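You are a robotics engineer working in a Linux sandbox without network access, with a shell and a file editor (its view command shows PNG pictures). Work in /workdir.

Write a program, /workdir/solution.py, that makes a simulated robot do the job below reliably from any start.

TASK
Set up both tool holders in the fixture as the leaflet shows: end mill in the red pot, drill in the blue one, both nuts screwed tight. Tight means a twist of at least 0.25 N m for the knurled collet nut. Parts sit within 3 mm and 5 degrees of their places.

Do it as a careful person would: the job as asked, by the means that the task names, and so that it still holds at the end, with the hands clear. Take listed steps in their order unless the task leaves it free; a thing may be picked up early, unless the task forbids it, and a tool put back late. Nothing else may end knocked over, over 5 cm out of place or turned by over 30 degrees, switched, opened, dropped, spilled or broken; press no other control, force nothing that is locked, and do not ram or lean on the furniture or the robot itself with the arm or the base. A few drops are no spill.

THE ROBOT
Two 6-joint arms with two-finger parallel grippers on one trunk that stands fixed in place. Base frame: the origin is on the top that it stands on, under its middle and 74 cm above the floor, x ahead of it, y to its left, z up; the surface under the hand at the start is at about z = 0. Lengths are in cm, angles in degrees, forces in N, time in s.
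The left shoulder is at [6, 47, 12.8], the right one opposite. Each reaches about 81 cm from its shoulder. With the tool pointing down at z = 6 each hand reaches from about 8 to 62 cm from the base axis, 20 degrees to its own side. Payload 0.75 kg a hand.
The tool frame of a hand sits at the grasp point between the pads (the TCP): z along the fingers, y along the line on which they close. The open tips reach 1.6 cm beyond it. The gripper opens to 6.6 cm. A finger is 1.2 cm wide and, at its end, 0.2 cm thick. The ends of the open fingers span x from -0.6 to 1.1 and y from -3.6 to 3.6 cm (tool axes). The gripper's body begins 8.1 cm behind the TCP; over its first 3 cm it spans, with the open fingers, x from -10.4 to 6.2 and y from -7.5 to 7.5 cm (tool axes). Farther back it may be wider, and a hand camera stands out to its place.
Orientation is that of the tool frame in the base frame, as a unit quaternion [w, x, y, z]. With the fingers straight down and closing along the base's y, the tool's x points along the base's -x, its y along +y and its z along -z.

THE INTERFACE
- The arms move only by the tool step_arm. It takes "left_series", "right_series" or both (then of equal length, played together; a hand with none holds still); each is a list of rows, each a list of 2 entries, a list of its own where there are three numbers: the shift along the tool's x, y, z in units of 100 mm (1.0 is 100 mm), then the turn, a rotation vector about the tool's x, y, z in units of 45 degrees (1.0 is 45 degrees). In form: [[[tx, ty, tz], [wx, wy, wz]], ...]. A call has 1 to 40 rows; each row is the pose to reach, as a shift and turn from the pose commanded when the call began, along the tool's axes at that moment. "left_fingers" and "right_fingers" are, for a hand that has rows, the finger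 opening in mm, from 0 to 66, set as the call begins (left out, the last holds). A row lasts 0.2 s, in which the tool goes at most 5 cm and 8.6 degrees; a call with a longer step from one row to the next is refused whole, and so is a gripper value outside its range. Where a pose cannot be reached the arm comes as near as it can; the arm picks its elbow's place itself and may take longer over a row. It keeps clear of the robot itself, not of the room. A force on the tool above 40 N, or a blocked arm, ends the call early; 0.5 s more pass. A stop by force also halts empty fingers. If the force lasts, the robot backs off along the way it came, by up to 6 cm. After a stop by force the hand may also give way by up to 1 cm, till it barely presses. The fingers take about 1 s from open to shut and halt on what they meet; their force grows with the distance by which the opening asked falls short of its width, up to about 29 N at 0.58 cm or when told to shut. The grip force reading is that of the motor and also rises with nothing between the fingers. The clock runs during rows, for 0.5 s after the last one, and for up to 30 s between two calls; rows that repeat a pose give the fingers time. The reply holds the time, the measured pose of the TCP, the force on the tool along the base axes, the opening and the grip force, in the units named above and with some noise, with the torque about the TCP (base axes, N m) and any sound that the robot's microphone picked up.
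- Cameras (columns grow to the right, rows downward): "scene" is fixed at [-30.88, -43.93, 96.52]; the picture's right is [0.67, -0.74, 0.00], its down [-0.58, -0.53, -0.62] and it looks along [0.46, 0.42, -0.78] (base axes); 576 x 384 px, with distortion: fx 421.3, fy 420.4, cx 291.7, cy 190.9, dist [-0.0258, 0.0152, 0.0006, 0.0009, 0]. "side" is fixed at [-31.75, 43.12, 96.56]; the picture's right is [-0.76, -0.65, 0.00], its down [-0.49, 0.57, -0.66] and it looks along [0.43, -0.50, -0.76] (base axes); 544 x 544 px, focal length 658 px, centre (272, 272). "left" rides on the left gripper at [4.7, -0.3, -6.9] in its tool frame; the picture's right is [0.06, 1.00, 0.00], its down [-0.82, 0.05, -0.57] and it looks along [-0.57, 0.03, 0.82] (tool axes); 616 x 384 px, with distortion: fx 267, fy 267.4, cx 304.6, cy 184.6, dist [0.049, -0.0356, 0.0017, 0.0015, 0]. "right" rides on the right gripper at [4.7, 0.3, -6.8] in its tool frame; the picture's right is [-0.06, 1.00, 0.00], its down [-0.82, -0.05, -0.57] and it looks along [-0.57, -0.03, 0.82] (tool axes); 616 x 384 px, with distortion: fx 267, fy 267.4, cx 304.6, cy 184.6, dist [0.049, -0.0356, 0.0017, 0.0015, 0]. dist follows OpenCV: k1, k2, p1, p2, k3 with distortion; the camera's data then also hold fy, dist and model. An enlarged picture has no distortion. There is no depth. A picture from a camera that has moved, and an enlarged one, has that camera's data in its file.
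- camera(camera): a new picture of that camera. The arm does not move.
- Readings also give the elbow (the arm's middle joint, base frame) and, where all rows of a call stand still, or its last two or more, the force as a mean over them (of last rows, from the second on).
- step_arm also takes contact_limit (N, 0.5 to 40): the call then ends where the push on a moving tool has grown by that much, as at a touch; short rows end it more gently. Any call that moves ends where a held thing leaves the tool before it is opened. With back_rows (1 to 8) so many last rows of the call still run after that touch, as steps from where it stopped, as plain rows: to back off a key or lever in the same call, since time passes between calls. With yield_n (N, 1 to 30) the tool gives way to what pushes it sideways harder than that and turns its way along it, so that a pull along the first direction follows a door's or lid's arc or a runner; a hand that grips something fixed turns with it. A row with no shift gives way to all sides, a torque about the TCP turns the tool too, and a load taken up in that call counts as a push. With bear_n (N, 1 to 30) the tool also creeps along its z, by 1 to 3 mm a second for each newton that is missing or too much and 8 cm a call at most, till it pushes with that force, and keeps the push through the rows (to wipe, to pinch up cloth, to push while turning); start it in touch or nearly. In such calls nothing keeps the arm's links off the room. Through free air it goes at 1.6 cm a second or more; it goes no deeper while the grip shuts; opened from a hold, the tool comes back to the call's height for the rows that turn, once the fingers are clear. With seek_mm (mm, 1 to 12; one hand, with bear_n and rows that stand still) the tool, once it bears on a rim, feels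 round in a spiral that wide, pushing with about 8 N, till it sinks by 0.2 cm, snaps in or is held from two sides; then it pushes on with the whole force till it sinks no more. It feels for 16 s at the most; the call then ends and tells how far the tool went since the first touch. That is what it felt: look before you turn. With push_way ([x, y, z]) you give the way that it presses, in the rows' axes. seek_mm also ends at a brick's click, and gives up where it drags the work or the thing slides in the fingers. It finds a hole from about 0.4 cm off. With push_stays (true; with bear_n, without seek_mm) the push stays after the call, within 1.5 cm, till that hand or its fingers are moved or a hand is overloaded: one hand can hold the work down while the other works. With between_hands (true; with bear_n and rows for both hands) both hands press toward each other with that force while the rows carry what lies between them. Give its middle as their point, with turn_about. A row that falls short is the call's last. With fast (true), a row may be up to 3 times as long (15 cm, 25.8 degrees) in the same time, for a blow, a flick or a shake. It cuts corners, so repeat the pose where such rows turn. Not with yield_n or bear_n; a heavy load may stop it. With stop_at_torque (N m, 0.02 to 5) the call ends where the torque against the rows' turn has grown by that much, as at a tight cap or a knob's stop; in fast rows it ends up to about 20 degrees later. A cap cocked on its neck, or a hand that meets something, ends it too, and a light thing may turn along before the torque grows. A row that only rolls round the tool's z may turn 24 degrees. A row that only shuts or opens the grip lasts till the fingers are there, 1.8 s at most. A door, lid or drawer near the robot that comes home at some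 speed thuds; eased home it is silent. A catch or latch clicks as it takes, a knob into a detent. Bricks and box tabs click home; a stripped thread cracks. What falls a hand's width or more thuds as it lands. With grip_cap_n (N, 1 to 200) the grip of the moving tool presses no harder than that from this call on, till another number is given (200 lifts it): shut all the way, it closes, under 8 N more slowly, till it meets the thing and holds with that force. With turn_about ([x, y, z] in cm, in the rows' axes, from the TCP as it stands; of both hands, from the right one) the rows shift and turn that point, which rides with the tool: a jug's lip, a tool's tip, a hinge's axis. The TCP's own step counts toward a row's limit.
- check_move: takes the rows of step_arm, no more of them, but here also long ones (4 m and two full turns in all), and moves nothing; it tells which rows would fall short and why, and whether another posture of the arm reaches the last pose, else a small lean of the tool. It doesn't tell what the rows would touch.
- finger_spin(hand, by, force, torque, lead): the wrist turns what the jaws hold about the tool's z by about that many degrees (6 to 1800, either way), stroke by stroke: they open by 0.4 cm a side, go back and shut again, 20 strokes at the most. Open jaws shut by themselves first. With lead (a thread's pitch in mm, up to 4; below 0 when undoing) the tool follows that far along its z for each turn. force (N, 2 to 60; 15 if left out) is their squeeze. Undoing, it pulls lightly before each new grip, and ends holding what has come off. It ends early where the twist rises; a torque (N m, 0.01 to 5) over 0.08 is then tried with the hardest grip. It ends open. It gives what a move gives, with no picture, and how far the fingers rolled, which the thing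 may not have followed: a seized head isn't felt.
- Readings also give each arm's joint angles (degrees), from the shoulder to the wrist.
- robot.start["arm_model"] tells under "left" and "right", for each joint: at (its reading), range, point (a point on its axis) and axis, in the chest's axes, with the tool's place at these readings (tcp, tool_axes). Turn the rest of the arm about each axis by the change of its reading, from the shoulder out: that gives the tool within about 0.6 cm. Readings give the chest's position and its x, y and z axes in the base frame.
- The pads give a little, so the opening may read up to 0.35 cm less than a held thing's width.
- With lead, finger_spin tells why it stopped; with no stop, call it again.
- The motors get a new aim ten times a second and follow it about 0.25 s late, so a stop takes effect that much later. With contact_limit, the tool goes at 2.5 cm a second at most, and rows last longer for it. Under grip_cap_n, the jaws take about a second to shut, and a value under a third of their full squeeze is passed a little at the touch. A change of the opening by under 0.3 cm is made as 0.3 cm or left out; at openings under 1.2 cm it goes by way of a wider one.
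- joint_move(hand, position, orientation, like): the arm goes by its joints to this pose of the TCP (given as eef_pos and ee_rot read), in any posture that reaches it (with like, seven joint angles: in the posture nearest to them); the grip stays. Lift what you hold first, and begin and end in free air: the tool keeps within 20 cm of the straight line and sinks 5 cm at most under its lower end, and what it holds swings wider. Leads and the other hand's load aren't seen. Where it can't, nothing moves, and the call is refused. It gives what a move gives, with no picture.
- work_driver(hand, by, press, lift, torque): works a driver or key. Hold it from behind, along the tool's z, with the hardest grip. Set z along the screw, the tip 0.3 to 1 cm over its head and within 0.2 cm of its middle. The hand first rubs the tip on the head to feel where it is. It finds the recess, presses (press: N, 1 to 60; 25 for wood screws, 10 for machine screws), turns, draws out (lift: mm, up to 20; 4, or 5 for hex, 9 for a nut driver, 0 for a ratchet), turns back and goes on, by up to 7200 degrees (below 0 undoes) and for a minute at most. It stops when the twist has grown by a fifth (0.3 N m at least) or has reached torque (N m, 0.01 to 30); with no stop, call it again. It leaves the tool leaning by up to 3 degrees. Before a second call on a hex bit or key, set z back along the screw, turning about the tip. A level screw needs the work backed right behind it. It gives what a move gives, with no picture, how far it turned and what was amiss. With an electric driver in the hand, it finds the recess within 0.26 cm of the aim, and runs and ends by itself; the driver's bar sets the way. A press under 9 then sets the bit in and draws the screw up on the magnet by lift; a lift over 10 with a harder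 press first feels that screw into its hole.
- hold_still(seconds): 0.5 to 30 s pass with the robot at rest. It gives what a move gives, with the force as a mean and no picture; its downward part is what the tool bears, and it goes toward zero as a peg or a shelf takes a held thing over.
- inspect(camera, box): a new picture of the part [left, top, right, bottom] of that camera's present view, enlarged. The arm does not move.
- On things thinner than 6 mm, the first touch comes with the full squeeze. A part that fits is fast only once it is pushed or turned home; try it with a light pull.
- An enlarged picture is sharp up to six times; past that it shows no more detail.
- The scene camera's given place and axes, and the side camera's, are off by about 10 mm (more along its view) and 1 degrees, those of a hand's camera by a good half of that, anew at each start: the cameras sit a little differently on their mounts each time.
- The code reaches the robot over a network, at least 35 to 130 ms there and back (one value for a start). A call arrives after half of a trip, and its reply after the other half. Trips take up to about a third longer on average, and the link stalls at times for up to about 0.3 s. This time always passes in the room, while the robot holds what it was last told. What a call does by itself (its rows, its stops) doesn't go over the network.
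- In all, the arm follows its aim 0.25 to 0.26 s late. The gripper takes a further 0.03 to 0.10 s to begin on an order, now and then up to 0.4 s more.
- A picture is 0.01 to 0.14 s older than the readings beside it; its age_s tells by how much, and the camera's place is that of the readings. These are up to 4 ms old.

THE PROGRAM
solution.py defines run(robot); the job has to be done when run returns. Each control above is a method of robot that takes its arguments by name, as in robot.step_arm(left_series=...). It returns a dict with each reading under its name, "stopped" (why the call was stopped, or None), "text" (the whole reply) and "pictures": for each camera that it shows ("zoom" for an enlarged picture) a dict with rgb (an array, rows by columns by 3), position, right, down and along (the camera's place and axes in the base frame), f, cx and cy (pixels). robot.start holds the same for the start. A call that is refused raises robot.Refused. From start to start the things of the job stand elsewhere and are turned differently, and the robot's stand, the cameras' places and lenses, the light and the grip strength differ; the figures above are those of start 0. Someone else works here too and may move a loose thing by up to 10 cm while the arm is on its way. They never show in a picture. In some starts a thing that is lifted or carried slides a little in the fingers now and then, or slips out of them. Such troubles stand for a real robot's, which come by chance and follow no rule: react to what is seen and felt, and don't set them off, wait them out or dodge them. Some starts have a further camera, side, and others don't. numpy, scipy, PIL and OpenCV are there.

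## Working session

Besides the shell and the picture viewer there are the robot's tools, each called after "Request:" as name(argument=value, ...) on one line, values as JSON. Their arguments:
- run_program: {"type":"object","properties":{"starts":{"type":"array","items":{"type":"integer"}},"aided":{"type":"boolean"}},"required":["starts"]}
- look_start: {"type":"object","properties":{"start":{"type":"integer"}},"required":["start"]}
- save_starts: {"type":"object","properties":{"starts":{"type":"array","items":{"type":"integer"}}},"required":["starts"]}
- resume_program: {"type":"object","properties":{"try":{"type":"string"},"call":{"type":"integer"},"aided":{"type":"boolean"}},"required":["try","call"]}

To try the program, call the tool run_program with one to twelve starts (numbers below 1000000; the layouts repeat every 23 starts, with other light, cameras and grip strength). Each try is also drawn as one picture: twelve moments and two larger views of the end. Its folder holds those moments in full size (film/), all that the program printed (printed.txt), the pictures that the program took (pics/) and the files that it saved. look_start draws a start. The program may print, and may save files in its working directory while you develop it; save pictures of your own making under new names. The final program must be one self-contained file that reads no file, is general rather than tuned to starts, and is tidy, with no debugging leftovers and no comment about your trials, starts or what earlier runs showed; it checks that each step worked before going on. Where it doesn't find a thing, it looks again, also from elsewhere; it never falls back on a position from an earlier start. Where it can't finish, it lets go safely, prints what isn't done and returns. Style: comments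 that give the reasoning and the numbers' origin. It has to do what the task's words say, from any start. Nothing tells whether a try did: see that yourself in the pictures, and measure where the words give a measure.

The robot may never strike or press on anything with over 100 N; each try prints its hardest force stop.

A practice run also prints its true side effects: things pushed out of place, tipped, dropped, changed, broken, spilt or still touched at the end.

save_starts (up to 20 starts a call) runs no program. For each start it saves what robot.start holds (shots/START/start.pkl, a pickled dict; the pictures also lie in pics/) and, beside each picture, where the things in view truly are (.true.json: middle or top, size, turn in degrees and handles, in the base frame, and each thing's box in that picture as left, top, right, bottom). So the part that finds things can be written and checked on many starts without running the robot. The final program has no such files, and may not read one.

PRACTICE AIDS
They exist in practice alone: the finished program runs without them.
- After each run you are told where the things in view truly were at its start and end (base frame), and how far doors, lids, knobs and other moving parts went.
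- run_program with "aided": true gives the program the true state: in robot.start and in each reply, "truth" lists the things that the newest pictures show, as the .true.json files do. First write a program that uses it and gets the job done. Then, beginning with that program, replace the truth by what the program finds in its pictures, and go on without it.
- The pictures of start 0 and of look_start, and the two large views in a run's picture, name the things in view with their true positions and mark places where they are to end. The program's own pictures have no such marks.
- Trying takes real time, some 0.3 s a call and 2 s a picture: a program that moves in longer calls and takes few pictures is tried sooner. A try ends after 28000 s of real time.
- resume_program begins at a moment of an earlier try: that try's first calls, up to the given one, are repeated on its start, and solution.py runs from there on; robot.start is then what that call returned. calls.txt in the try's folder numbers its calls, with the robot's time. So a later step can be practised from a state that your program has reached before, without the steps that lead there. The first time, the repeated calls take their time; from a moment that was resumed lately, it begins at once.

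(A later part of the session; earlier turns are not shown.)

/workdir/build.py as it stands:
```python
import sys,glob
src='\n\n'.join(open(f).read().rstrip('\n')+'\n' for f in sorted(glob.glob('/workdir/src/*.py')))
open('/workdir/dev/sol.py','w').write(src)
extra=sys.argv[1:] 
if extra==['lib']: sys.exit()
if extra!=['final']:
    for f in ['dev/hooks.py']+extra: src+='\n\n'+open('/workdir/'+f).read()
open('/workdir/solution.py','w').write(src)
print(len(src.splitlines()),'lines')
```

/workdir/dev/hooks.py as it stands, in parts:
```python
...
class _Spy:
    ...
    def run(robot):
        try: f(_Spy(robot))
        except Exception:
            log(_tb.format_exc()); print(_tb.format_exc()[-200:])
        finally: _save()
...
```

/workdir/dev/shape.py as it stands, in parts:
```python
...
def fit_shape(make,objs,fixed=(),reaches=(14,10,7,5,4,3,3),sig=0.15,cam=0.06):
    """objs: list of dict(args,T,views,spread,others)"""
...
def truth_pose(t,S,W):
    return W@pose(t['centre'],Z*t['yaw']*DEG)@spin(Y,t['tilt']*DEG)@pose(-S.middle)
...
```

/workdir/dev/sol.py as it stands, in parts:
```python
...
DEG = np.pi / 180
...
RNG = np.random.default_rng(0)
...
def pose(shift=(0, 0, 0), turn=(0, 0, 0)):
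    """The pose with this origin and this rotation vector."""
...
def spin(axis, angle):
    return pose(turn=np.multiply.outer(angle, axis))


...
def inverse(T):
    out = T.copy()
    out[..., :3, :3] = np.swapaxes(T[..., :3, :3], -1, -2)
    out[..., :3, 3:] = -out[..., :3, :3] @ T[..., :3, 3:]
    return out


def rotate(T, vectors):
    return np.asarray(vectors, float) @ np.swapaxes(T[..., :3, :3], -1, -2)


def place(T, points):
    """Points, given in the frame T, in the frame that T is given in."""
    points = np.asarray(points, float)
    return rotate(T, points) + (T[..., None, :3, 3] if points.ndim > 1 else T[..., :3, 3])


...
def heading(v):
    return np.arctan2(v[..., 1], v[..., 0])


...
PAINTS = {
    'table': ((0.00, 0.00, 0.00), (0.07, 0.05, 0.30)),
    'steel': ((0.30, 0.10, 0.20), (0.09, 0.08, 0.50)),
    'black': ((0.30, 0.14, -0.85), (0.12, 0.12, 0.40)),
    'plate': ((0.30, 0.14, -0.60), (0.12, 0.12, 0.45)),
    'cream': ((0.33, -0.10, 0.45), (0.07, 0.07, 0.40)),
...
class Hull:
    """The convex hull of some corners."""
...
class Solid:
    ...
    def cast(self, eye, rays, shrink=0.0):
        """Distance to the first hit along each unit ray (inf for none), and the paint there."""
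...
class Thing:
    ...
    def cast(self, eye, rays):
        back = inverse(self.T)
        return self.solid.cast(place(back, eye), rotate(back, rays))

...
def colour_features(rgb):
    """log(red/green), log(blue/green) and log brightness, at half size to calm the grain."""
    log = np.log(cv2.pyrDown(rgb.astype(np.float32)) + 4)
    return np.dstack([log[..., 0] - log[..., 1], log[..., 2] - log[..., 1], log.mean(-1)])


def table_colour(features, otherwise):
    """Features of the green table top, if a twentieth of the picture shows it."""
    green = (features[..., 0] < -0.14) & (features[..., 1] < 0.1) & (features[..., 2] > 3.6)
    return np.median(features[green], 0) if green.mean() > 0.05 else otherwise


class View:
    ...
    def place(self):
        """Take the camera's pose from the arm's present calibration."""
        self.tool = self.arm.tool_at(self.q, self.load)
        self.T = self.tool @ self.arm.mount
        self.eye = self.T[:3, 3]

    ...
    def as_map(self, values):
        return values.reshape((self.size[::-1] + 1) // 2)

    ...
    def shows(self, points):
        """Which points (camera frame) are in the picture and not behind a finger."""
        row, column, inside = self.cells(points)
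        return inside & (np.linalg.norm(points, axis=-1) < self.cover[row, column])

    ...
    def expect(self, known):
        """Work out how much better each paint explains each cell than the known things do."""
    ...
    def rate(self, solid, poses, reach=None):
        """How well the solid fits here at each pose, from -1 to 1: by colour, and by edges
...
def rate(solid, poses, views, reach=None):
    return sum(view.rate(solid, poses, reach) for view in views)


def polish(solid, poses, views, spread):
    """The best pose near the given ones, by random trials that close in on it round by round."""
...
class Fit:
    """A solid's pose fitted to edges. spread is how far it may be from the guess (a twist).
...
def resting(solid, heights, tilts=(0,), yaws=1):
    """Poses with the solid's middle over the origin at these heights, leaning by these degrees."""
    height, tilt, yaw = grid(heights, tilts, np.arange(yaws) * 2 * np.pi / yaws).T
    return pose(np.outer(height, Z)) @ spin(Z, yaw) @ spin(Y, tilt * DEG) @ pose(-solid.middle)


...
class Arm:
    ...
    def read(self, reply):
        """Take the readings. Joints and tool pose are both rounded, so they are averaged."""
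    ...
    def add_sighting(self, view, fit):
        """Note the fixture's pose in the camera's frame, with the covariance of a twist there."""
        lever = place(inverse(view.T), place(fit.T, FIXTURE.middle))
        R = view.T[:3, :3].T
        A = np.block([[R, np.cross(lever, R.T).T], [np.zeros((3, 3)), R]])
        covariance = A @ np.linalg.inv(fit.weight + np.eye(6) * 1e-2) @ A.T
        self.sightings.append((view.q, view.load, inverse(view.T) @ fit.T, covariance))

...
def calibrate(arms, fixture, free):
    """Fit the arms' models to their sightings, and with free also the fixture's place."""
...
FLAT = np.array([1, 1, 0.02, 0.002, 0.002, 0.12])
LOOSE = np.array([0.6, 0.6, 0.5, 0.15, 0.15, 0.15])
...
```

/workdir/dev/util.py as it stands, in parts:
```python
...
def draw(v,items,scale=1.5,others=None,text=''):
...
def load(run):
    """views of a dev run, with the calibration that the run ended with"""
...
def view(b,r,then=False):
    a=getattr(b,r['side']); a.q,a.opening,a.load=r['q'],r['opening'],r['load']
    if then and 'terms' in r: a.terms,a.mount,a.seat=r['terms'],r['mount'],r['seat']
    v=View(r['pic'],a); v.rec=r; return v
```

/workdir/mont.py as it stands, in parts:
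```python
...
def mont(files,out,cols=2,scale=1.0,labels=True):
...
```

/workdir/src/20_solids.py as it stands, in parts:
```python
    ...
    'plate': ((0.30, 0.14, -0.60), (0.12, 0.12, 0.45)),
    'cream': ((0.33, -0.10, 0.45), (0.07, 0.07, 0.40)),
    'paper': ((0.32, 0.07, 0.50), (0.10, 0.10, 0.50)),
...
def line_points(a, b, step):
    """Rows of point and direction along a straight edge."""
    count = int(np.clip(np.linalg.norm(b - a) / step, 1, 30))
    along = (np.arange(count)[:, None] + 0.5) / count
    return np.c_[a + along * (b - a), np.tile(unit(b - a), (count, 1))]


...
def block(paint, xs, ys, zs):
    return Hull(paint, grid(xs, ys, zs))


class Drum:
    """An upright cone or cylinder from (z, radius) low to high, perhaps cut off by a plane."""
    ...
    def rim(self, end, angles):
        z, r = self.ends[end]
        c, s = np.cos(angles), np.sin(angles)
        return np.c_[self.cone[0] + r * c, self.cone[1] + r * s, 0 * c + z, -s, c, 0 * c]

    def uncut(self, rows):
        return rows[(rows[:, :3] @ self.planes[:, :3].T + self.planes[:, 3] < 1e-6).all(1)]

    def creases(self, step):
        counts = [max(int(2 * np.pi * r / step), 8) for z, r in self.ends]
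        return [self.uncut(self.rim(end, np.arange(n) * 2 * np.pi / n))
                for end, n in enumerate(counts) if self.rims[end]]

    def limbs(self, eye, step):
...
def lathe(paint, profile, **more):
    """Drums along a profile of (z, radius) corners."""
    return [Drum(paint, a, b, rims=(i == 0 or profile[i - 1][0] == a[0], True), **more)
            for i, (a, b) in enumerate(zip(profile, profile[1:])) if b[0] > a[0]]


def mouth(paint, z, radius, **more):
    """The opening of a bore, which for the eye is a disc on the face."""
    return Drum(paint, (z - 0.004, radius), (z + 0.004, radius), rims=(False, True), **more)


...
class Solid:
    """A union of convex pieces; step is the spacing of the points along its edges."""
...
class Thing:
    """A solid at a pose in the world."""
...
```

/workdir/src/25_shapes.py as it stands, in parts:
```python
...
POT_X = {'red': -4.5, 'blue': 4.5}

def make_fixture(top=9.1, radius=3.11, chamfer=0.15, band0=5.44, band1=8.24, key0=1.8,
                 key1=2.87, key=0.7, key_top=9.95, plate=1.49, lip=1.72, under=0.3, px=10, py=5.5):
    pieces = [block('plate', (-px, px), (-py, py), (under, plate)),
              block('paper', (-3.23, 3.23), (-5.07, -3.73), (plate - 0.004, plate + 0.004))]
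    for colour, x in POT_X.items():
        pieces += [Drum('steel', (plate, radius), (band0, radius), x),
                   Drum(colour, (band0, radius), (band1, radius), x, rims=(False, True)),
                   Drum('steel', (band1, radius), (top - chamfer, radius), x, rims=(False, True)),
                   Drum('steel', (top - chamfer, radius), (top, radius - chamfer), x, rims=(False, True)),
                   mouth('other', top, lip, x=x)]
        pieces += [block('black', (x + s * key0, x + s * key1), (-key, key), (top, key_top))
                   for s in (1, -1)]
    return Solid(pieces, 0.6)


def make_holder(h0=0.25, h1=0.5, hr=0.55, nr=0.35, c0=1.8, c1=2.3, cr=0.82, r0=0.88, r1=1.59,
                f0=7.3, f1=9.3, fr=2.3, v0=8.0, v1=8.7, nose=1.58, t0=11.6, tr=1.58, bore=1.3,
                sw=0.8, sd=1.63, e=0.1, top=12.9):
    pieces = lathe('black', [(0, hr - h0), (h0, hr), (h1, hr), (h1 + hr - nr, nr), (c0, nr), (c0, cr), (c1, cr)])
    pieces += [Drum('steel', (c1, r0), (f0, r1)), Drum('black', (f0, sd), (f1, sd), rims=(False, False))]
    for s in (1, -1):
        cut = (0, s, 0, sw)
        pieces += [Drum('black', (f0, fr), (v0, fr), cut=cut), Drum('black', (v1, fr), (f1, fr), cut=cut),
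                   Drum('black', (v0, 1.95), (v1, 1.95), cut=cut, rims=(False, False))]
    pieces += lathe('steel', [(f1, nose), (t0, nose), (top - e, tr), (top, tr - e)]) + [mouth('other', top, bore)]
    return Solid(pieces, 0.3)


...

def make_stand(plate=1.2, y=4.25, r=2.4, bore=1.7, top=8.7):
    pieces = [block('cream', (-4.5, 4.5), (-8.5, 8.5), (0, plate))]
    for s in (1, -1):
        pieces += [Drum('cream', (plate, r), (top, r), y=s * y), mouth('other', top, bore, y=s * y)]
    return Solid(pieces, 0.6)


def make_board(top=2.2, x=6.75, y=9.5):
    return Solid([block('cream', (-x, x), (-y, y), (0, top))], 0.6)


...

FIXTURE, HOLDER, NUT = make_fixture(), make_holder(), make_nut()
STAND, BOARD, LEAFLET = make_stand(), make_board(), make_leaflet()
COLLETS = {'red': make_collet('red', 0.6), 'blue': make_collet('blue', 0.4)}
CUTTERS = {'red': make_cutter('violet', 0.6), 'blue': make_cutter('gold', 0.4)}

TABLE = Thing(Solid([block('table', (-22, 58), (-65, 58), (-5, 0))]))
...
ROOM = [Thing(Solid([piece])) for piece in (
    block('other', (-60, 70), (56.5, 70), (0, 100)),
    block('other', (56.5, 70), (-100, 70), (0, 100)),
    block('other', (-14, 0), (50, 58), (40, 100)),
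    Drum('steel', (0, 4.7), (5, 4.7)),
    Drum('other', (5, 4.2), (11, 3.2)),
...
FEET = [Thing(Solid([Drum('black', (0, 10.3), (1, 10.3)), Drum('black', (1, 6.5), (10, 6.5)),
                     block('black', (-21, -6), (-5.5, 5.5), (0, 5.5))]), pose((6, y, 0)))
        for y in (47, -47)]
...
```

View /workdir/v/a.png

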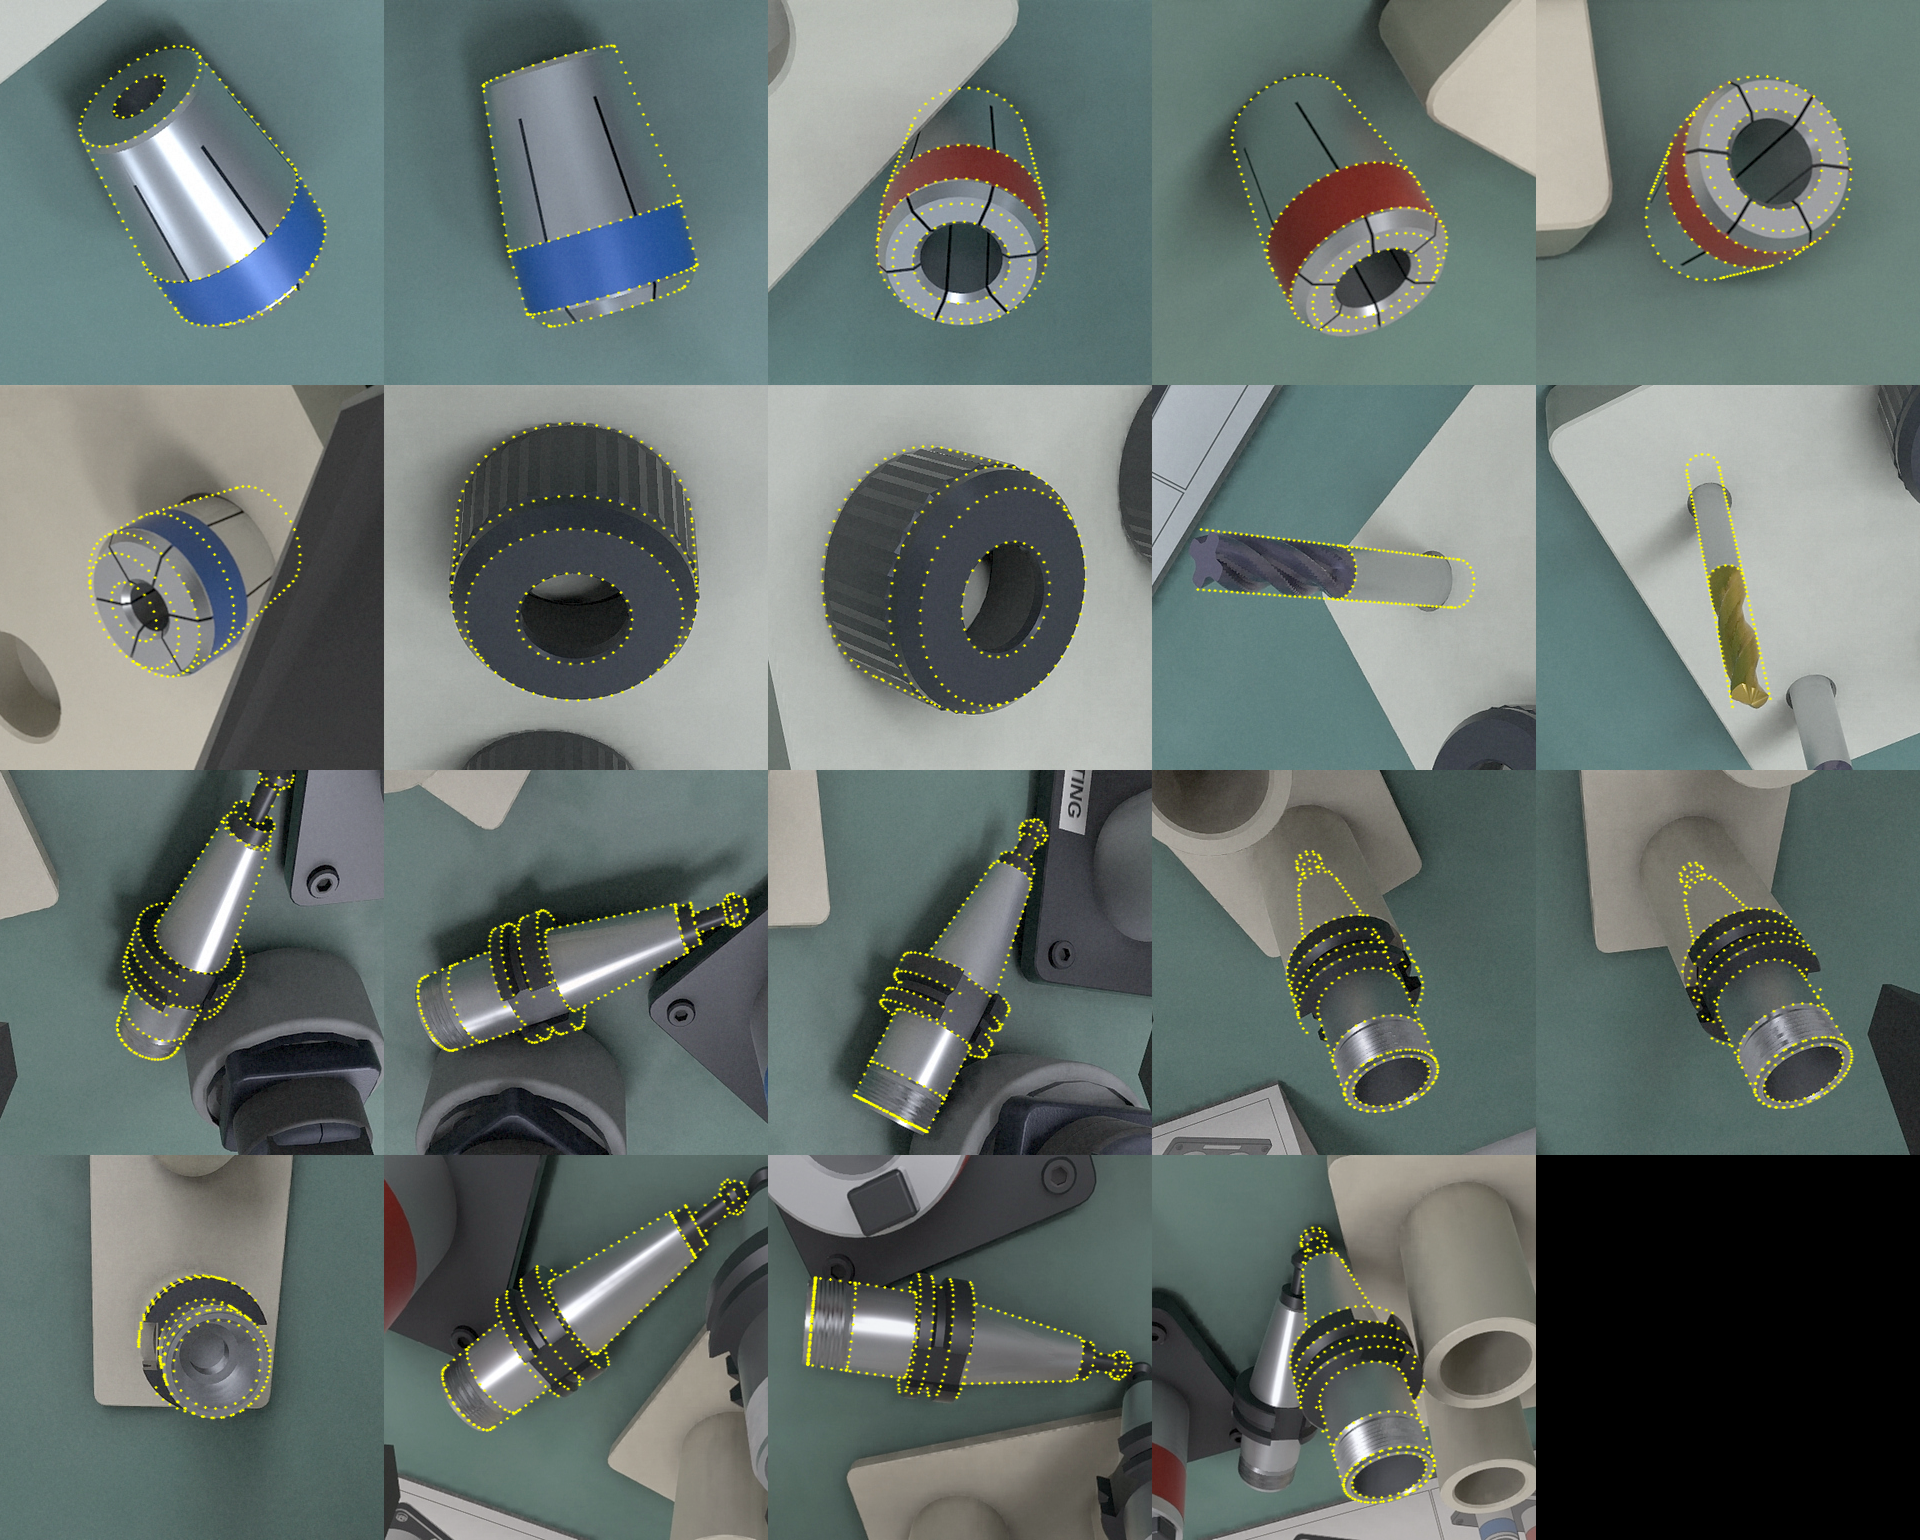

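```bash
cd /workdir; python3 - <<'E'
p='src/25_shapes.py'; s=open(p).read()
def rep(a,b):
    global s
    assert a in s,a
    s=s.replace(a,b)
a=s.index("def make_holder"); b=s.index("def make_stand")
s=s[:a]+'''def make_holder():
    """Pull stud, 7:24 taper, grooved flange with two slots along x, and threaded nose."""
    pieces = lathe('black', [(0, 0.22), (0.33, 0.55), (0.55, 0.55), (0.75, 0.35), (1.86, 0.35),
                             (1.86, 0.74), (2.4, 0.74)])
    pieces += [Drum('steel', (2.4, 0.88), (7.23, 1.6)),
               Drum('black', (7.23, 1.6), (9.21, 1.6), rims=(False, False))]
    for cut in ((0, 1, 0, 0.8), (0, -1, 0, 0.8)):
        pieces += [Drum('black', (7.23, 2.3), (8.0, 2.3), cut=cut),
                   Drum('black', (8.0, 1.95), (8.71, 1.95), cut=cut, rims=(False, False)),
                   Drum('black', (8.71, 2.3), (9.21, 2.3), cut=cut)]
    pieces += lathe('steel', [(9.21, 1.6), (11.45, 1.6), (12.9, 1.58)])
    return Solid(pieces + [mouth('bore', 12.9, 1.28)], 0.3)


def make_collet(colour, hole):
    """An 8 degree cone, a coloured band and a chamfered face."""
    return Solid([Drum('mirror', (0, 0.95), (2.24, 1.26), rims=(True, False)),
                  Drum(colour, (2.24, 1.265), (3.16, 1.265)),
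                  Drum('steel', (3.16, 1.26), (3.4, 1.0), rims=(False, True)),
                  mouth('bore', 3.4, hole + 0.12), mouth('bore', 0, hole)], 0.15)


def make_cutter(paint, radius, length):
    """A plain shank and coated flutes, whose notched end has no clean rim."""
    return Solid([Drum('mirror', (0, radius), (4.3, radius)),
                  Drum(paint, (4.3, radius), (length, radius), rims=(False, False))], 0.15)


def make_nut():
    return Solid(lathe('black', [(0, 2.06), (1.93, 2.06), (2.4, 1.8)])
                 + [mouth('bore', 2.4, 0.956), mouth('bore', 0, 1.6)], 0.2)


'''+s[b:]
rep("make_cutter('violet', 0.6), 'blue': make_cutter('gold', 0.4)","make_cutter('violet', 0.6, 8.3), 'blue': make_cutter('gold', 0.4, 8.2)")
rep("mouth('other', top, lip, x=x)","mouth('bore', top, lip, x=x)")
rep("mouth('other', top, bore, y=s * y)","mouth('bore', top, bore, y=s * y)")
rep("""def make_stand(plate=1.2, y=4.25, r=2.4, bore=1.7, top=8.7):
    pieces = [block('cream', (-4.5, 4.5), (-8.5, 8.5), (0, plate))]""","""def make_stand(plate=1.2, y=4.25, r=2.4, bore=1.7, top=8.7, px=4.5, py=8.5, under=0.01):
    pieces = [block('cream', (-px, px), (-py, py), (under, plate))]""")
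rep("""def make_board(top=2.2, x=6.75, y=9.5):
    return Solid([block('cream', (-x, x), (-y, y), (0, top))], 0.6)""","""def make_board(top=2.2, x=6.75, y=9.5, under=0.01):
    return Solid([block('cream', (-x, x), (-y, y), (under, top))], 0.6)""")
open(p,'w').write(s)
p='src/20_solids.py'; s=open(p).read()
rep("""        return [self.uncut(self.rim(end, np.arange(n) * 2 * np.pi / n))
                for end, n in enumerate(counts) if self.rims[end]]
""","""        rows = [self.uncut(self.rim(end, np.arange(n) * 2 * np.pi / n))
                for end, n in enumerate(counts) if self.rims[end]]
        if len(self.planes) > 2 and rows:
            cut = self.planes[2]
            angles = heading(cut) + np.arccos(-cut[3] / self.ends[0][1]) * np.array([1, -1])
            (a, b), (c, d) = self.rim(0, angles)[:, :3], self.rim(1, angles)[:, :3]
            rows += [line_points(*ends, step / 2) for ends in ((a, b), (c, d), (a, c), (b, d))]
        return rows
""")
rep("""    'cream':""","""    'mirror': ((0.20, 0.05, 0.00), (0.15, 0.10, 0.50)),
    'bore': ((0.25, 0.05, -0.40), (0.15, 0.15, 0.60)),
    'cream':""")
open(p,'w').write(s)
E
python3 build.py lib
cat > dev/data.py <<'E'
from shape import *
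GOOD=['010_start%d'%s for s in (0,3,4,6,7,8,11,14,15,19)]
def solid_of(n):
    if 'nut' in n: return NUT
    if 'board' in n: return BOARD
    if 'collet' in n: return COLLETS[n.split()[0]]
    return {'fixture':FIXTURE,'holder':HOLDER,'mill':CUTTERS['red'],'drill':CUTTERS['blue'],'leaflet':LEAFLET,'stand':STAND}[n.split()[-1]]
def all_truth(start,R=None):
    ts={}
    L=[t for f in glob.glob(f'shots/{start}/pics/*.true.json') for t in json.load(open(f))['things']]
    if R: L+=[t for r in R['views'] for t in (r['truth'] or [])]
    for t in L: ts.setdefault((t['name'],tuple(np.round(t['centre'],0))),t)
    return list(ts.values())
def recal(run):
    """recalibrate a run offline with the present models; views placed"""
    b,R=load(run); F=Thing(FIXTURE,R['things']['fixture']); V=[view(b,r) for r in R['views'][2:]]
    if run<'011':
        for a in (b.left,b.right): a.terms=a.terms.copy(); a.terms[14]+=0.3*bool(a.sightings)
    for a in (b.left,b.right): a.sightings=[]
    for v in V:
        v.place(); fit=Fit(FIXTURE,F.T,[v],[],LOOSE/3); v.anchored=fit.support>.6 and fit.count>80
        if v.anchored: v.arm.add_sighting(v,fit)
    calibrate([a for a in (b.left,b.right) if a.sightings],F,True)
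    for v in V: v.place()
    b.things['fixture']=F
    ts=all_truth(int(run.split('start')[1]),R); tf=[t for t in ts if 'fixture' in t['name']][0]
    W=pose(F.T[:3,3]-np.array(tf['centre'])*(1,1,0))
    return b,V,ts,W
E
cat > dev/t4.py <<'E'
from data import *
D=[recal(r) for r in GOOD]; ims=[]
for (b,V,ts,W),r in zip(D,GOOD): print(r,W[:2,3],b.right.terms[14].round(2),b.left.terms[14].round(2),end=' | ')
FL=np.array([.5,.5,.001,.0001,.0001,.03])
for word,make,S,fx,reaches in (('stand',make_stand,STAND,(),(8,6,4,3,2,2)),('board',make_board,BOARD,(),(8,6,4,3,2,2)),('fixture',make_fixture,FIXTURE,(),(3,2,2)),('leaflet',make_leaflet,LEAFLET,('t',),(20,14,10,6,4,3,2))):
    O=[]
    for b,V,ts,W in D:
        for t in ts:
            if word in t['name']:
                T=W@pose(np.array(t['centre'])*(1,1,0),Z*t['yaw']*DEG)
                if word=='fixture': T=b.things['fixture'].T
                c=place(T,S.middle); vs=[v for v in V if v.shows(place(inverse(v.T),c[None]))[0] and np.linalg.norm(c-v.eye)<(45 if word!='leaflet' else 70)]
                vs=sorted(vs,key=lambda v:np.linalg.norm(c-v.eye))[:5]
                if vs: O.append(dict(args=(),T=T,views=vs,spread=FL,t=t,W=W,others=[b.things['fixture']] if word!='fixture' else []))
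    fit_shape(make,O,fx,reaches,sig=.3 if word!='leaflet' else 2,cam=.05)
    print(np.array([place(inverse(o['W']),o['T'][:3,3])[:2]-o['t']['centre'][:2] for o in O]).T)
    if word!='fixture': ims+=[draw(v,[(o['S'],v.Tobj)],1) for o in O[1:4] for v in o['views'][:1 if word!='leaflet' else 2]]
mont(ims,'v/a.png',3,1)
E
python3 dev/t4.py
```

```text
010_start0 [ 0.78 -0.61] 0.03 0.0 | 010_start3 [ 0.16 -0.19] 0.02 -0.14 | 010_start4 [-0.38 -0.11] 0.09 -0.05 | 010_start6 [0.47 0.19] -0.01 0.0 | 010_start7 [ 0.25 -0.35] 0.09 0.05 | 010_start8 [0.41 0.23] -0.01 0.0 | 010_start11 [-0.74  0.06] 0.0 -0.13 | 010_start14 [0.15 0.09] 0.04 0.03 | 010_start15 [-0.2   0.17] -0.18 0.0 | 010_start19 [-0.3   0.05] 0.04 -0.1 | make_stand plate=1.167(0.02) y=4.223(0.00) r=2.297(0.00) bore=1.641(0.00) top=8.593(0.02) px=4.526(0.00) py=8.550(0.01) under=1.120(0.03) inl 0.93
[[ 0.32 -0.05  0.09 -0.17 -0.17 -0.19  0.1 ]
 [ 0.08  0.07  0.01  0.02 -0.04  0.16  0.09]]
make_board top=1.985(0.02) x=6.759(0.00) y=9.517(0.01) under=0.356(0.02) inl 0.91
[[-0.4  -0.25  0.12  0.2  -0.09  0.21  0.1   0.01  0.14 -0.01]
 [-0.03  0.01 -0.08  0.01 -0.09 -0.06 -0.04 -0.01 -0.03 -0.02]]
make_fixture top=8.940(0.01) radius=3.104(0.00) chamfer=-0.003(0.00) band0=5.455(0.01) band1=8.251(0.01) key0=1.803(0.01) key1=2.851(0.01) key=0.713(0.00) key_top=9.892(0.01) plate=1.472(0.01) lip=1.594(0.00) under=0.342(0.02) px=9.976(0.00) py=5.502(0.00) inl 0.9
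[[ 0.02 -0.01 -0.03 -0.02  0.   -0.01  0.   -0.02 -0.01  0.  ]
 [-0.01  0.02  0.   -0.06  0.01 -0.02 -0.01  0.   -0.03 -0.  ]]
make_leaflet front=-9.224(0.16) ridge=5.435(0.17) top=26.608(0.02) back=11.234(0.19) w=21.158(0.02) joint=0.654(0.00) inl 0.9
[[ 0.07  0.12 -0.03  0.04 -0.1  -0.02  0.21 -0.03  0.04 -0.1 ]
 [-0.   -0.31  0.06  0.43  0.08  0.19 -0.04 -0.04  0.53  0.02]]
```

View /workdir/v/a.png

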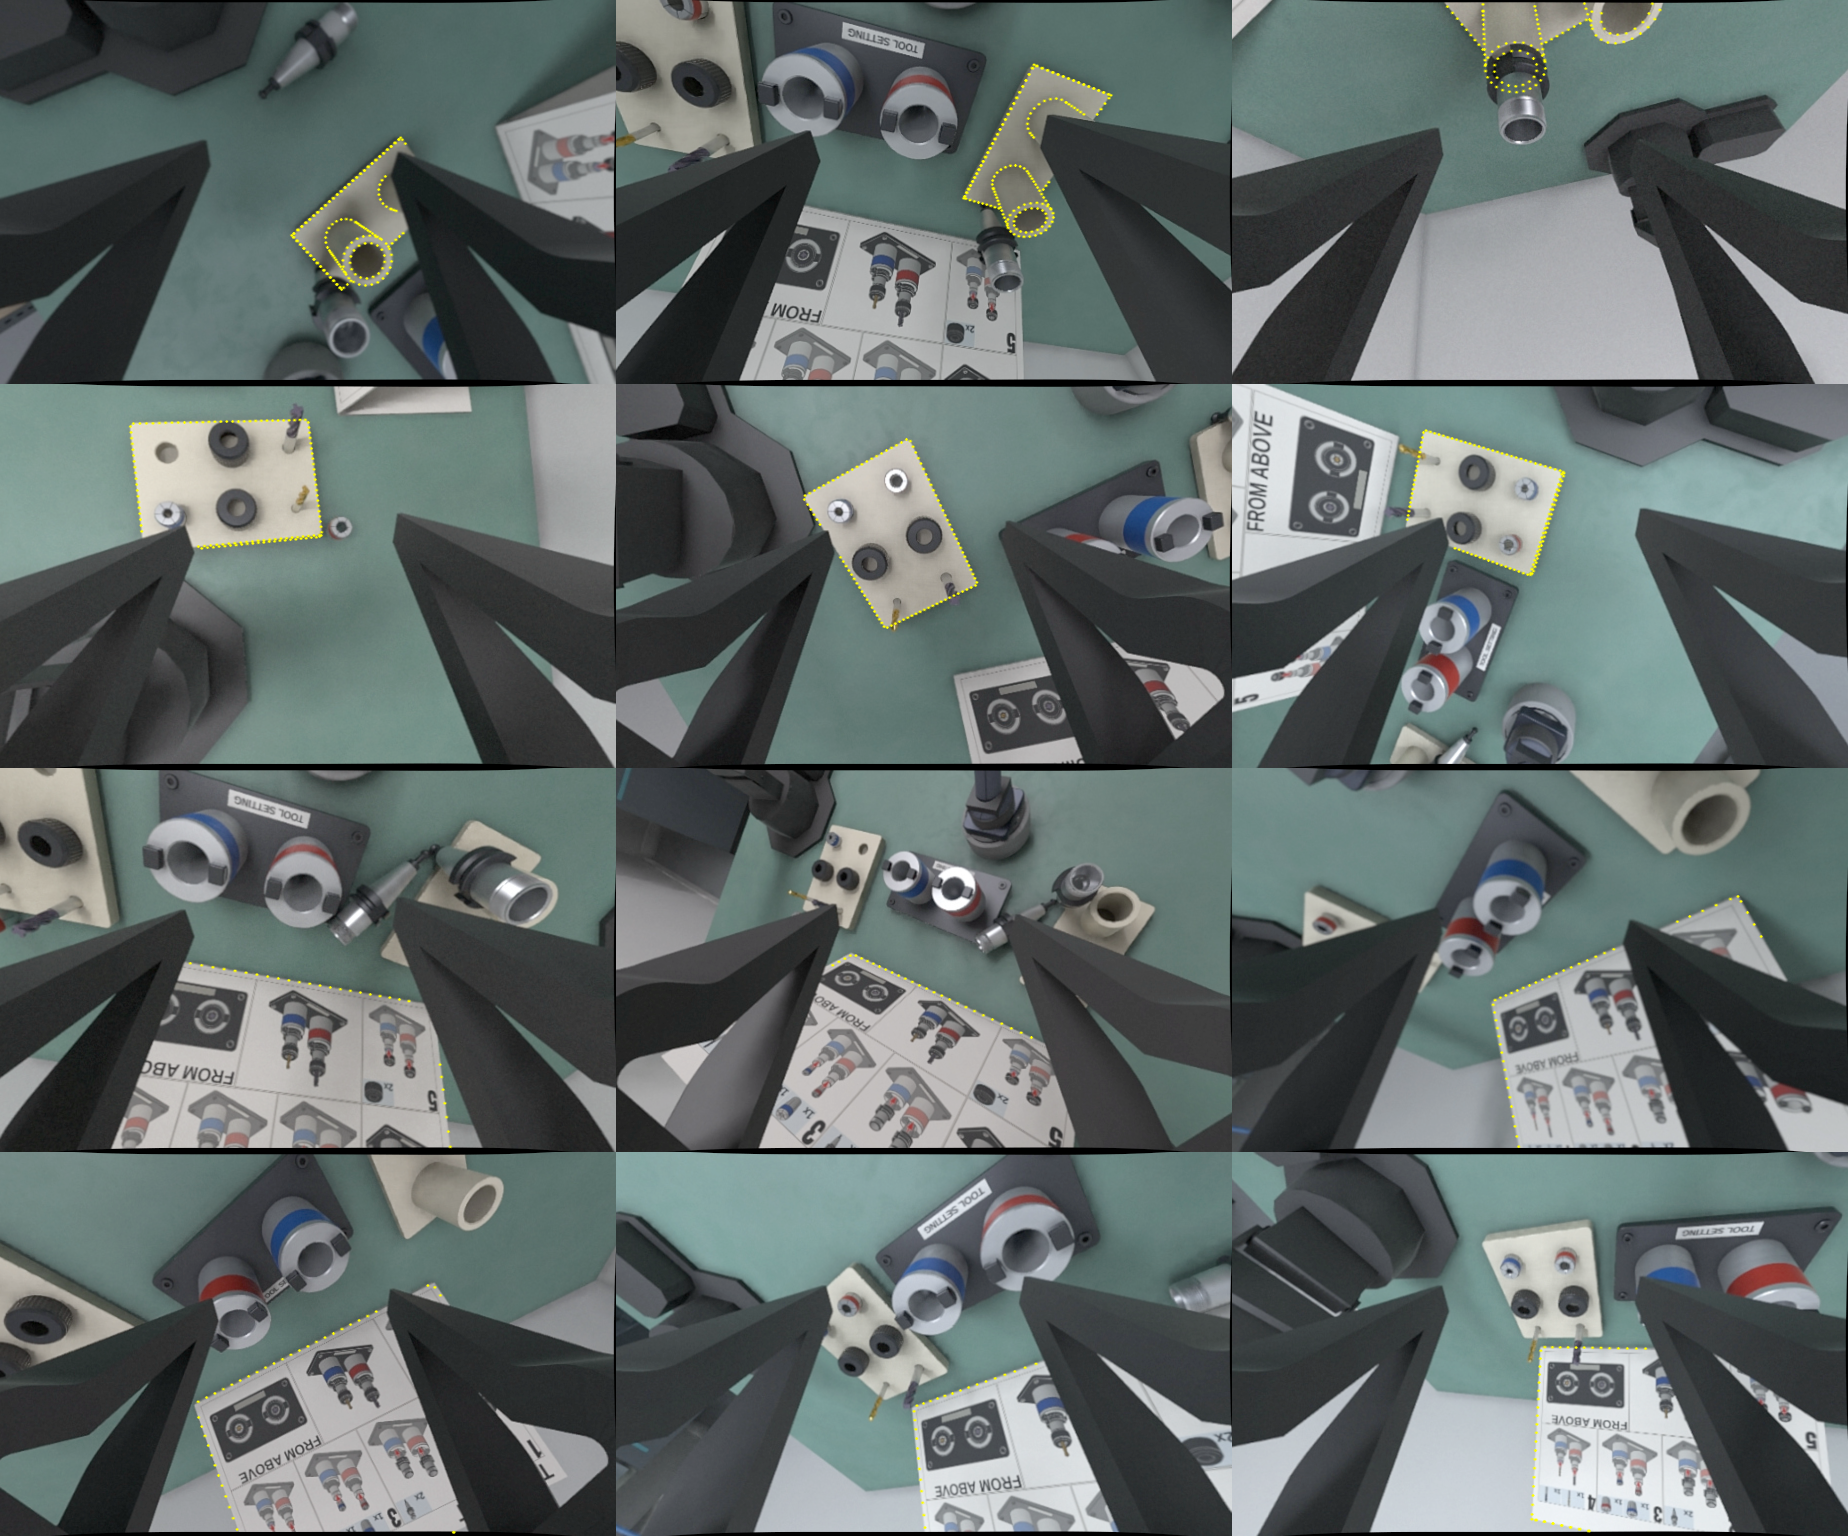

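```bash
cd /workdir; python3 - <<'E'
p='src/25_shapes.py'; s=open(p).read()
def rep(a,b):
    global s
    assert a in s,a
    s=s.replace(a,b)
a=s.index("def make_fixture"); b=s.index("def make_holder")
s=s[:a]+'''def make_fixture():
    """A plate with a label, and two pots, each with a coloured band and two keys along x."""
    pieces = [block('plate', (-9.98, 9.98), (-5.5, 5.5), (0.34, 1.47)),
              block('paper', (-3.23, 3.23), (-5.07, -3.73), (1.466, 1.474))]
    for colour, x in POT_X.items():
        pieces += [Drum('mirror', (1.47, 3.1), (5.45, 3.1), x),
                   Drum(colour, (5.45, 3.1), (8.25, 3.1), x, rims=(False, True)),
                   Drum('steel', (8.25, 3.1), (8.95, 3.1), x, rims=(False, True)),
                   mouth('bore', 8.95, 1.6, x=x)]
        pieces += [block('black', (x + s * 1.8, x + s * 2.85), (-0.71, 0.71), (8.95, 9.9))
                   for s in (1, -1)]
    return Solid(pieces, 0.6)


'''+s[b:]
a=s.index("def make_stand"); b=s.index("FIXTURE, HOLDER")
s=s[:a]+'''def make_stand():
    pieces = [block('cream', (-4.52, 4.52), (-8.54, 8.54), (0.2, 1.17))]
    for y in (4.22, -4.22):
        pieces += [Drum('cream', (1.17, 2.3), (8.62, 2.3), y=y), mouth('bore', 8.62, 1.64, y=y)]
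    return Solid(pieces, 0.6)


def make_board():
    return Solid([block('cream', (-6.76, 6.76), (-9.51, 9.51), (0.3, 2.05))], 0.6)


def make_leaflet():
    """A card that faces -y and leans on a prop."""
    def sheet(*ends):
        return Hull('paper', [(x, y + d, z) for x in (-21.1, 21.1) for y, z in ends for d in (0, 0.2)])

    return Solid([sheet((-9.3, 0), (5.4, 26.6)), sheet((10.8, 0), (0.5, 17.4))], 1.5)


'''+s[b:]
open(p,'w').write(s)
E
python3 build.py lib
cat >> dev/data.py <<'E'
def scene(run):
    """things of a run at truth-started, fitted poses"""
    b,V,ts,W=recal(run); out={}
    order=lambda t:[w in t['name'] for w in('fixture','leaflet','stand','board','')].index(True)
    for t in sorted(ts,key=order):
        n=t['name']; S=solid_of(n); T=truth_pose(t,S,W); c=place(W,t['centre'])
        vs=[v for v in V if v.shows(place(inverse(v.T),c[None]))[0] and np.linalg.norm(c-v.eye)<(45 if 'leaf' not in n else 80)]
        if order(t)<4: T=W@pose(np.array(t['centre'])*(1,1,0),Z*t['yaw']*DEG)
        if 'fixture' in n: T=b.things['fixture'].T
        elif not vs: continue
        else:
            sp=FLAT*.4 if order(t)<4 else np.array([.3,.3,.05,.01,.01,.01])
            if 'holder' in n or t['tilt']>20:
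                for v in vs: v.expect([TABLE]+list(out.values()))
                ps=pose(c)@resting(S,[0],[t['tilt']],36); ps=np.concatenate([ps@spin(Z,a*DEG) for a in (0,45,90,135)])
                sc=rate(S,ps,vs,8); T,_=polish(S,ps[np.argsort(-sc)[:10]],vs,LOOSE/2); sp=LOOSE/2
            f=Fit(S,T,vs,list(out.values()),sp); T=f.T
        th=Thing(S,T); th.t=t; th.support=f.support if 'fixture' not in n else 1; out[n+str(len(out))]=th
    return b,V,out,W
E
cat > dev/t4.py <<'E'
from data import *
import collections
C=collections.defaultdict(list); ims=[]; SC={}
for run in GOOD:
    b,V,TH,W=scene(run); SC[run]={k:(t.T,t.t) for k,t in TH.items()}
    print(run,' '.join(f"{k.split()[-1]}:{t.support:.2f}" for k,t in TH.items()))
    for iv,v in enumerate(V):
        F=colour_features(v.rgb); tc=table_colour(F,v.arm.table_colour); F=F-tc
        rays=rotate(v.T,v.rays); depth=np.full(len(rays),1e3); lab=np.full(len(rays),-1); names=[]
        for k,t in list(TH.items())+[('table',TABLE)]+[('room',r) for r in ROOM+FEET]:
            h,p=t.cast(v.eye,rays); m=h<depth; lab[m]=p[m]+100*len(names); depth=np.minimum(h,depth); names.append(k.rstrip('0123456789').split()[-1])
        lab=v.as_map(lab); lab[(v.as_map(depth)>v.cover)|(v.as_map(depth)>60)]=-1; lab[:4]=-1; lab[-4:]=-1
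        for l in np.unique(lab[lab>=0]):
            m=lab==l
            if m.sum()>150: m=cv2.erode(m.astype(np.uint8),np.ones((3,3)))>0
            x=F[m]; 
            if len(x): C[(list(PAINTS)[l%100],names[l//100])].append(x[RNG.permutation(len(x))[:150]])
        if iv==3 and len(ims)<4:
            im=(255*(v.rgb[...,::-1]/255.)**.5).astype(np.uint8); cs,_=cv2.findContours(cv2.resize((v.cover<100).astype(np.uint8),(616,384)),cv2.RETR_LIST,cv2.CHAIN_APPROX_NONE); cv2.drawContours(im,cs,-1,(0,255,255),1); ims.append(im)
C={k:np.vstack(v) for k,v in C.items()}
pickle.dump((C,SC),open('/tmp/paint.pkl','wb'))
for k in sorted(C):
    x=C[k]; lo,md,hi=np.percentile(x,[10,50,90],0); print(k,len(x),md,'mid',(lo+hi)/2,'sd',(hi-lo)/2.56)
mont(ims,'v/a.png',2,1)
E
python3 dev/t4.py
```

```text
010_start0 fixture0:1.00 leaflet1:1.00 board2:0.81 collet3:0.54 mill4:0.78 collet5:0.45 drill6:0.75 nut7:0.75 nut8:0.74
010_start3 fixture0:1.00 leaflet1:0.72 stand2:0.86 board3:0.79 holder4:0.76 collet5:0.59 mill6:0.66 holder7:0.70 collet8:0.56 drill9:0.80 nut10:0.67 nut11:0.77
010_start4 fixture0:1.00 leaflet1:0.74 stand2:0.77 board3:0.87 holder4:0.68 collet5:0.62 mill6:0.86 holder7:0.58 collet8:0.67 drill9:0.80 nut10:0.85 nut11:0.90
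010_start6 fixture0:1.00 leaflet1:0.87 board2:0.84 holder3:0.69 collet4:0.68 mill5:0.80 collet6:0.71 drill7:0.83 nut8:0.80 nut9:0.83
010_start7 fixture0:1.00 leaflet1:0.74 stand2:0.86 board3:0.80 holder4:0.65 collet5:0.68 mill6:0.85 holder7:0.74 collet8:0.57 drill9:0.79 nut10:0.83 nut11:0.80
010_start8 fixture0:1.00 leaflet1:0.80 board2:0.72 holder3:0.68 collet4:0.61 mill5:0.70 collet6:0.64 drill7:0.80 nut8:0.74 nut9:0.71
010_start11 fixture0:1.00 leaflet1:0.94 stand2:0.71 board3:0.82 holder4:0.74 collet5:0.60 mill6:0.83 holder7:0.71 collet8:0.76 drill9:0.84 nut10:0.80 nut11:0.80
010_start14 fixture0:1.00 leaflet1:0.71 stand2:0.57 board3:0.89 holder4:0.58 collet5:0.64 mill6:0.81 holder7:0.61 collet8:0.66 drill9:0.81 nut10:0.76 nut11:0.81
010_start15 fixture0:1.00 leaflet1:0.73 stand2:0.84 board3:0.88 collet4:0.56 mill5:0.75 collet6:0.56 drill7:0.76 nut8:0.72 nut9:0.75
010_start19 fixture0:1.00 leaflet1:0.56 stand2:0.85 board3:0.80 holder4:0.65 collet5:0.68 mill6:0.84 holder7:0.73 collet8:0.68 drill9:0.85 nut10:0.80 nut11:0.87
('black', 'fixture') 10764 [ 0.24  0.13 -0.64] mid [ 0.24  0.12 -0.52] sd [0.03 0.02 0.38]
('black', 'holder') 14026 [ 0.22  0.1  -0.9 ] mid [ 0.17  0.09 -0.88] sd [0.08 0.05 0.4 ]
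('black', 'nut') 18402 [ 0.26  0.09 -0.74] mid [ 0.27  0.06 -0.69] sd [0.03 0.06 0.22]
('black', 'room') 13829 [ 0.25  0.08 -0.84] mid [ 0.22  0.08 -0.77] sd [0.05 0.03 0.45]
('blue', 'collet') 1357 [ 0.12  0.33 -0.22] mid [-0.01  0.37 -0.23] sd [0.21 0.22 0.31]
('blue', 'fixture') 12370 [-0.33  0.69 -0.63] mid [-0.28  0.6  -0.63] sd [0.24 0.14 0.24]
('bore', 'collet') 2432 [ 0.26  0.08 -0.26] mid [ 0.25  0.06 -0.29] sd [0.03 0.04 0.47]
('bore', 'fixture') 12602 [ 0.24  0.12 -0.41] mid [ 0.24  0.13 -0.44] sd [0.02 0.02 0.31]
('bore', 'holder') 4384 [ 0.23  0.12 -0.41] mid [ 0.23  0.11 -0.35] sd [0.02 0.02 0.35]
('bore', 'nut') 6313 [ 0.28  0.04 -1.01] mid [ 0.27  0.04 -1.17] sd [0.04 0.06 0.73]
('bore', 'stand') 7465 [ 0.33 -0.07 -0.4 ] mid [ 0.33 -0.1  -0.42] sd [0.02 0.04 0.35]
('cream', 'board') 15144 [ 0.3  -0.03  0.58] mid [ 0.3  -0.03  0.47] sd [0.01 0.01 0.2 ]
('cream', 'stand') 12651 [ 0.31 -0.05  0.35] mid [ 0.31 -0.05  0.29] sd [0.01 0.02 0.24]
('gold', 'drill') 2750 [ 0.38 -0.41 -0.11] mid [ 0.34 -0.45 -0.07] sd [0.1  0.24 0.25]
('mirror', 'collet') 2455 [ 0.26  0.01 -0.06] mid [ 0.23  0.03 -0.13] sd [0.17 0.05 0.31]
('mirror', 'drill') 1561 [ 0.3  -0.03  0.23] mid [ 0.3  -0.06  0.22] sd [0.02 0.04 0.14]
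('mirror', 'fixture') 15188 [ 0.23  0.1  -0.22] mid [ 0.22  0.09 -0.28] sd [0.03 0.03 0.27]
('mirror', 'mill') 2962 [ 0.3  -0.02  0.22] mid [ 0.29 -0.02  0.21] sd [0.02 0.01 0.13]
('other', 'room') 32272 [ 0.21  0.11 -0.57] mid [ 0.14  0.13 -0.43] sd [0.09 0.09 0.65]
('paper', 'fixture') 7811 [0.27 0.08 0.47] mid [0.27 0.08 0.42] sd [0.01 0.01 0.2 ]
('paper', 'leaflet') 19305 [0.28 0.05 0.55] mid [0.27 0.06 0.08] sd [0.02 0.02 0.53]
('plate', 'fixture') 19528 [ 0.24  0.14 -0.76] mid [ 0.23  0.13 -0.71] sd [0.03 0.03 0.27]
('red', 'collet') 1525 [ 0.65 -0.01 -0.27] mid [ 0.7  -0.01 -0.25] sd [0.25 0.04 0.28]
('red', 'fixture') 11779 [ 1.38 -0.03 -0.77] mid [ 1.19 -0.02 -0.72] sd [0.34 0.07 0.32]
('steel', 'collet') 6842 [0.26 0.09 0.31] mid [0.27 0.08 0.39] sd [0.03 0.03 0.29]
('steel', 'fixture') 15473 [0.26 0.1  0.52] mid [0.26 0.09 0.52] sd [0.01 0.01 0.2 ]
('steel', 'holder') 16617 [0.25 0.08 0.11] mid [0.2  0.06 0.11] sd [0.06 0.03 0.34]
('steel', 'room') 15740 [ 0.22  0.08 -0.23] mid [ 0.22  0.07 -0.21] sd [0.03 0.02 0.29]
('table', 'table') 21600 [-0.   -0.    0.01] mid [0.01 0.   0.  ] sd [0.03 0.01 0.14]
('violet', 'mill') 5562 [ 0.29  0.14 -0.38] mid [ 0.23  0.13 -0.36] sd [0.09 0.08 0.31]
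```

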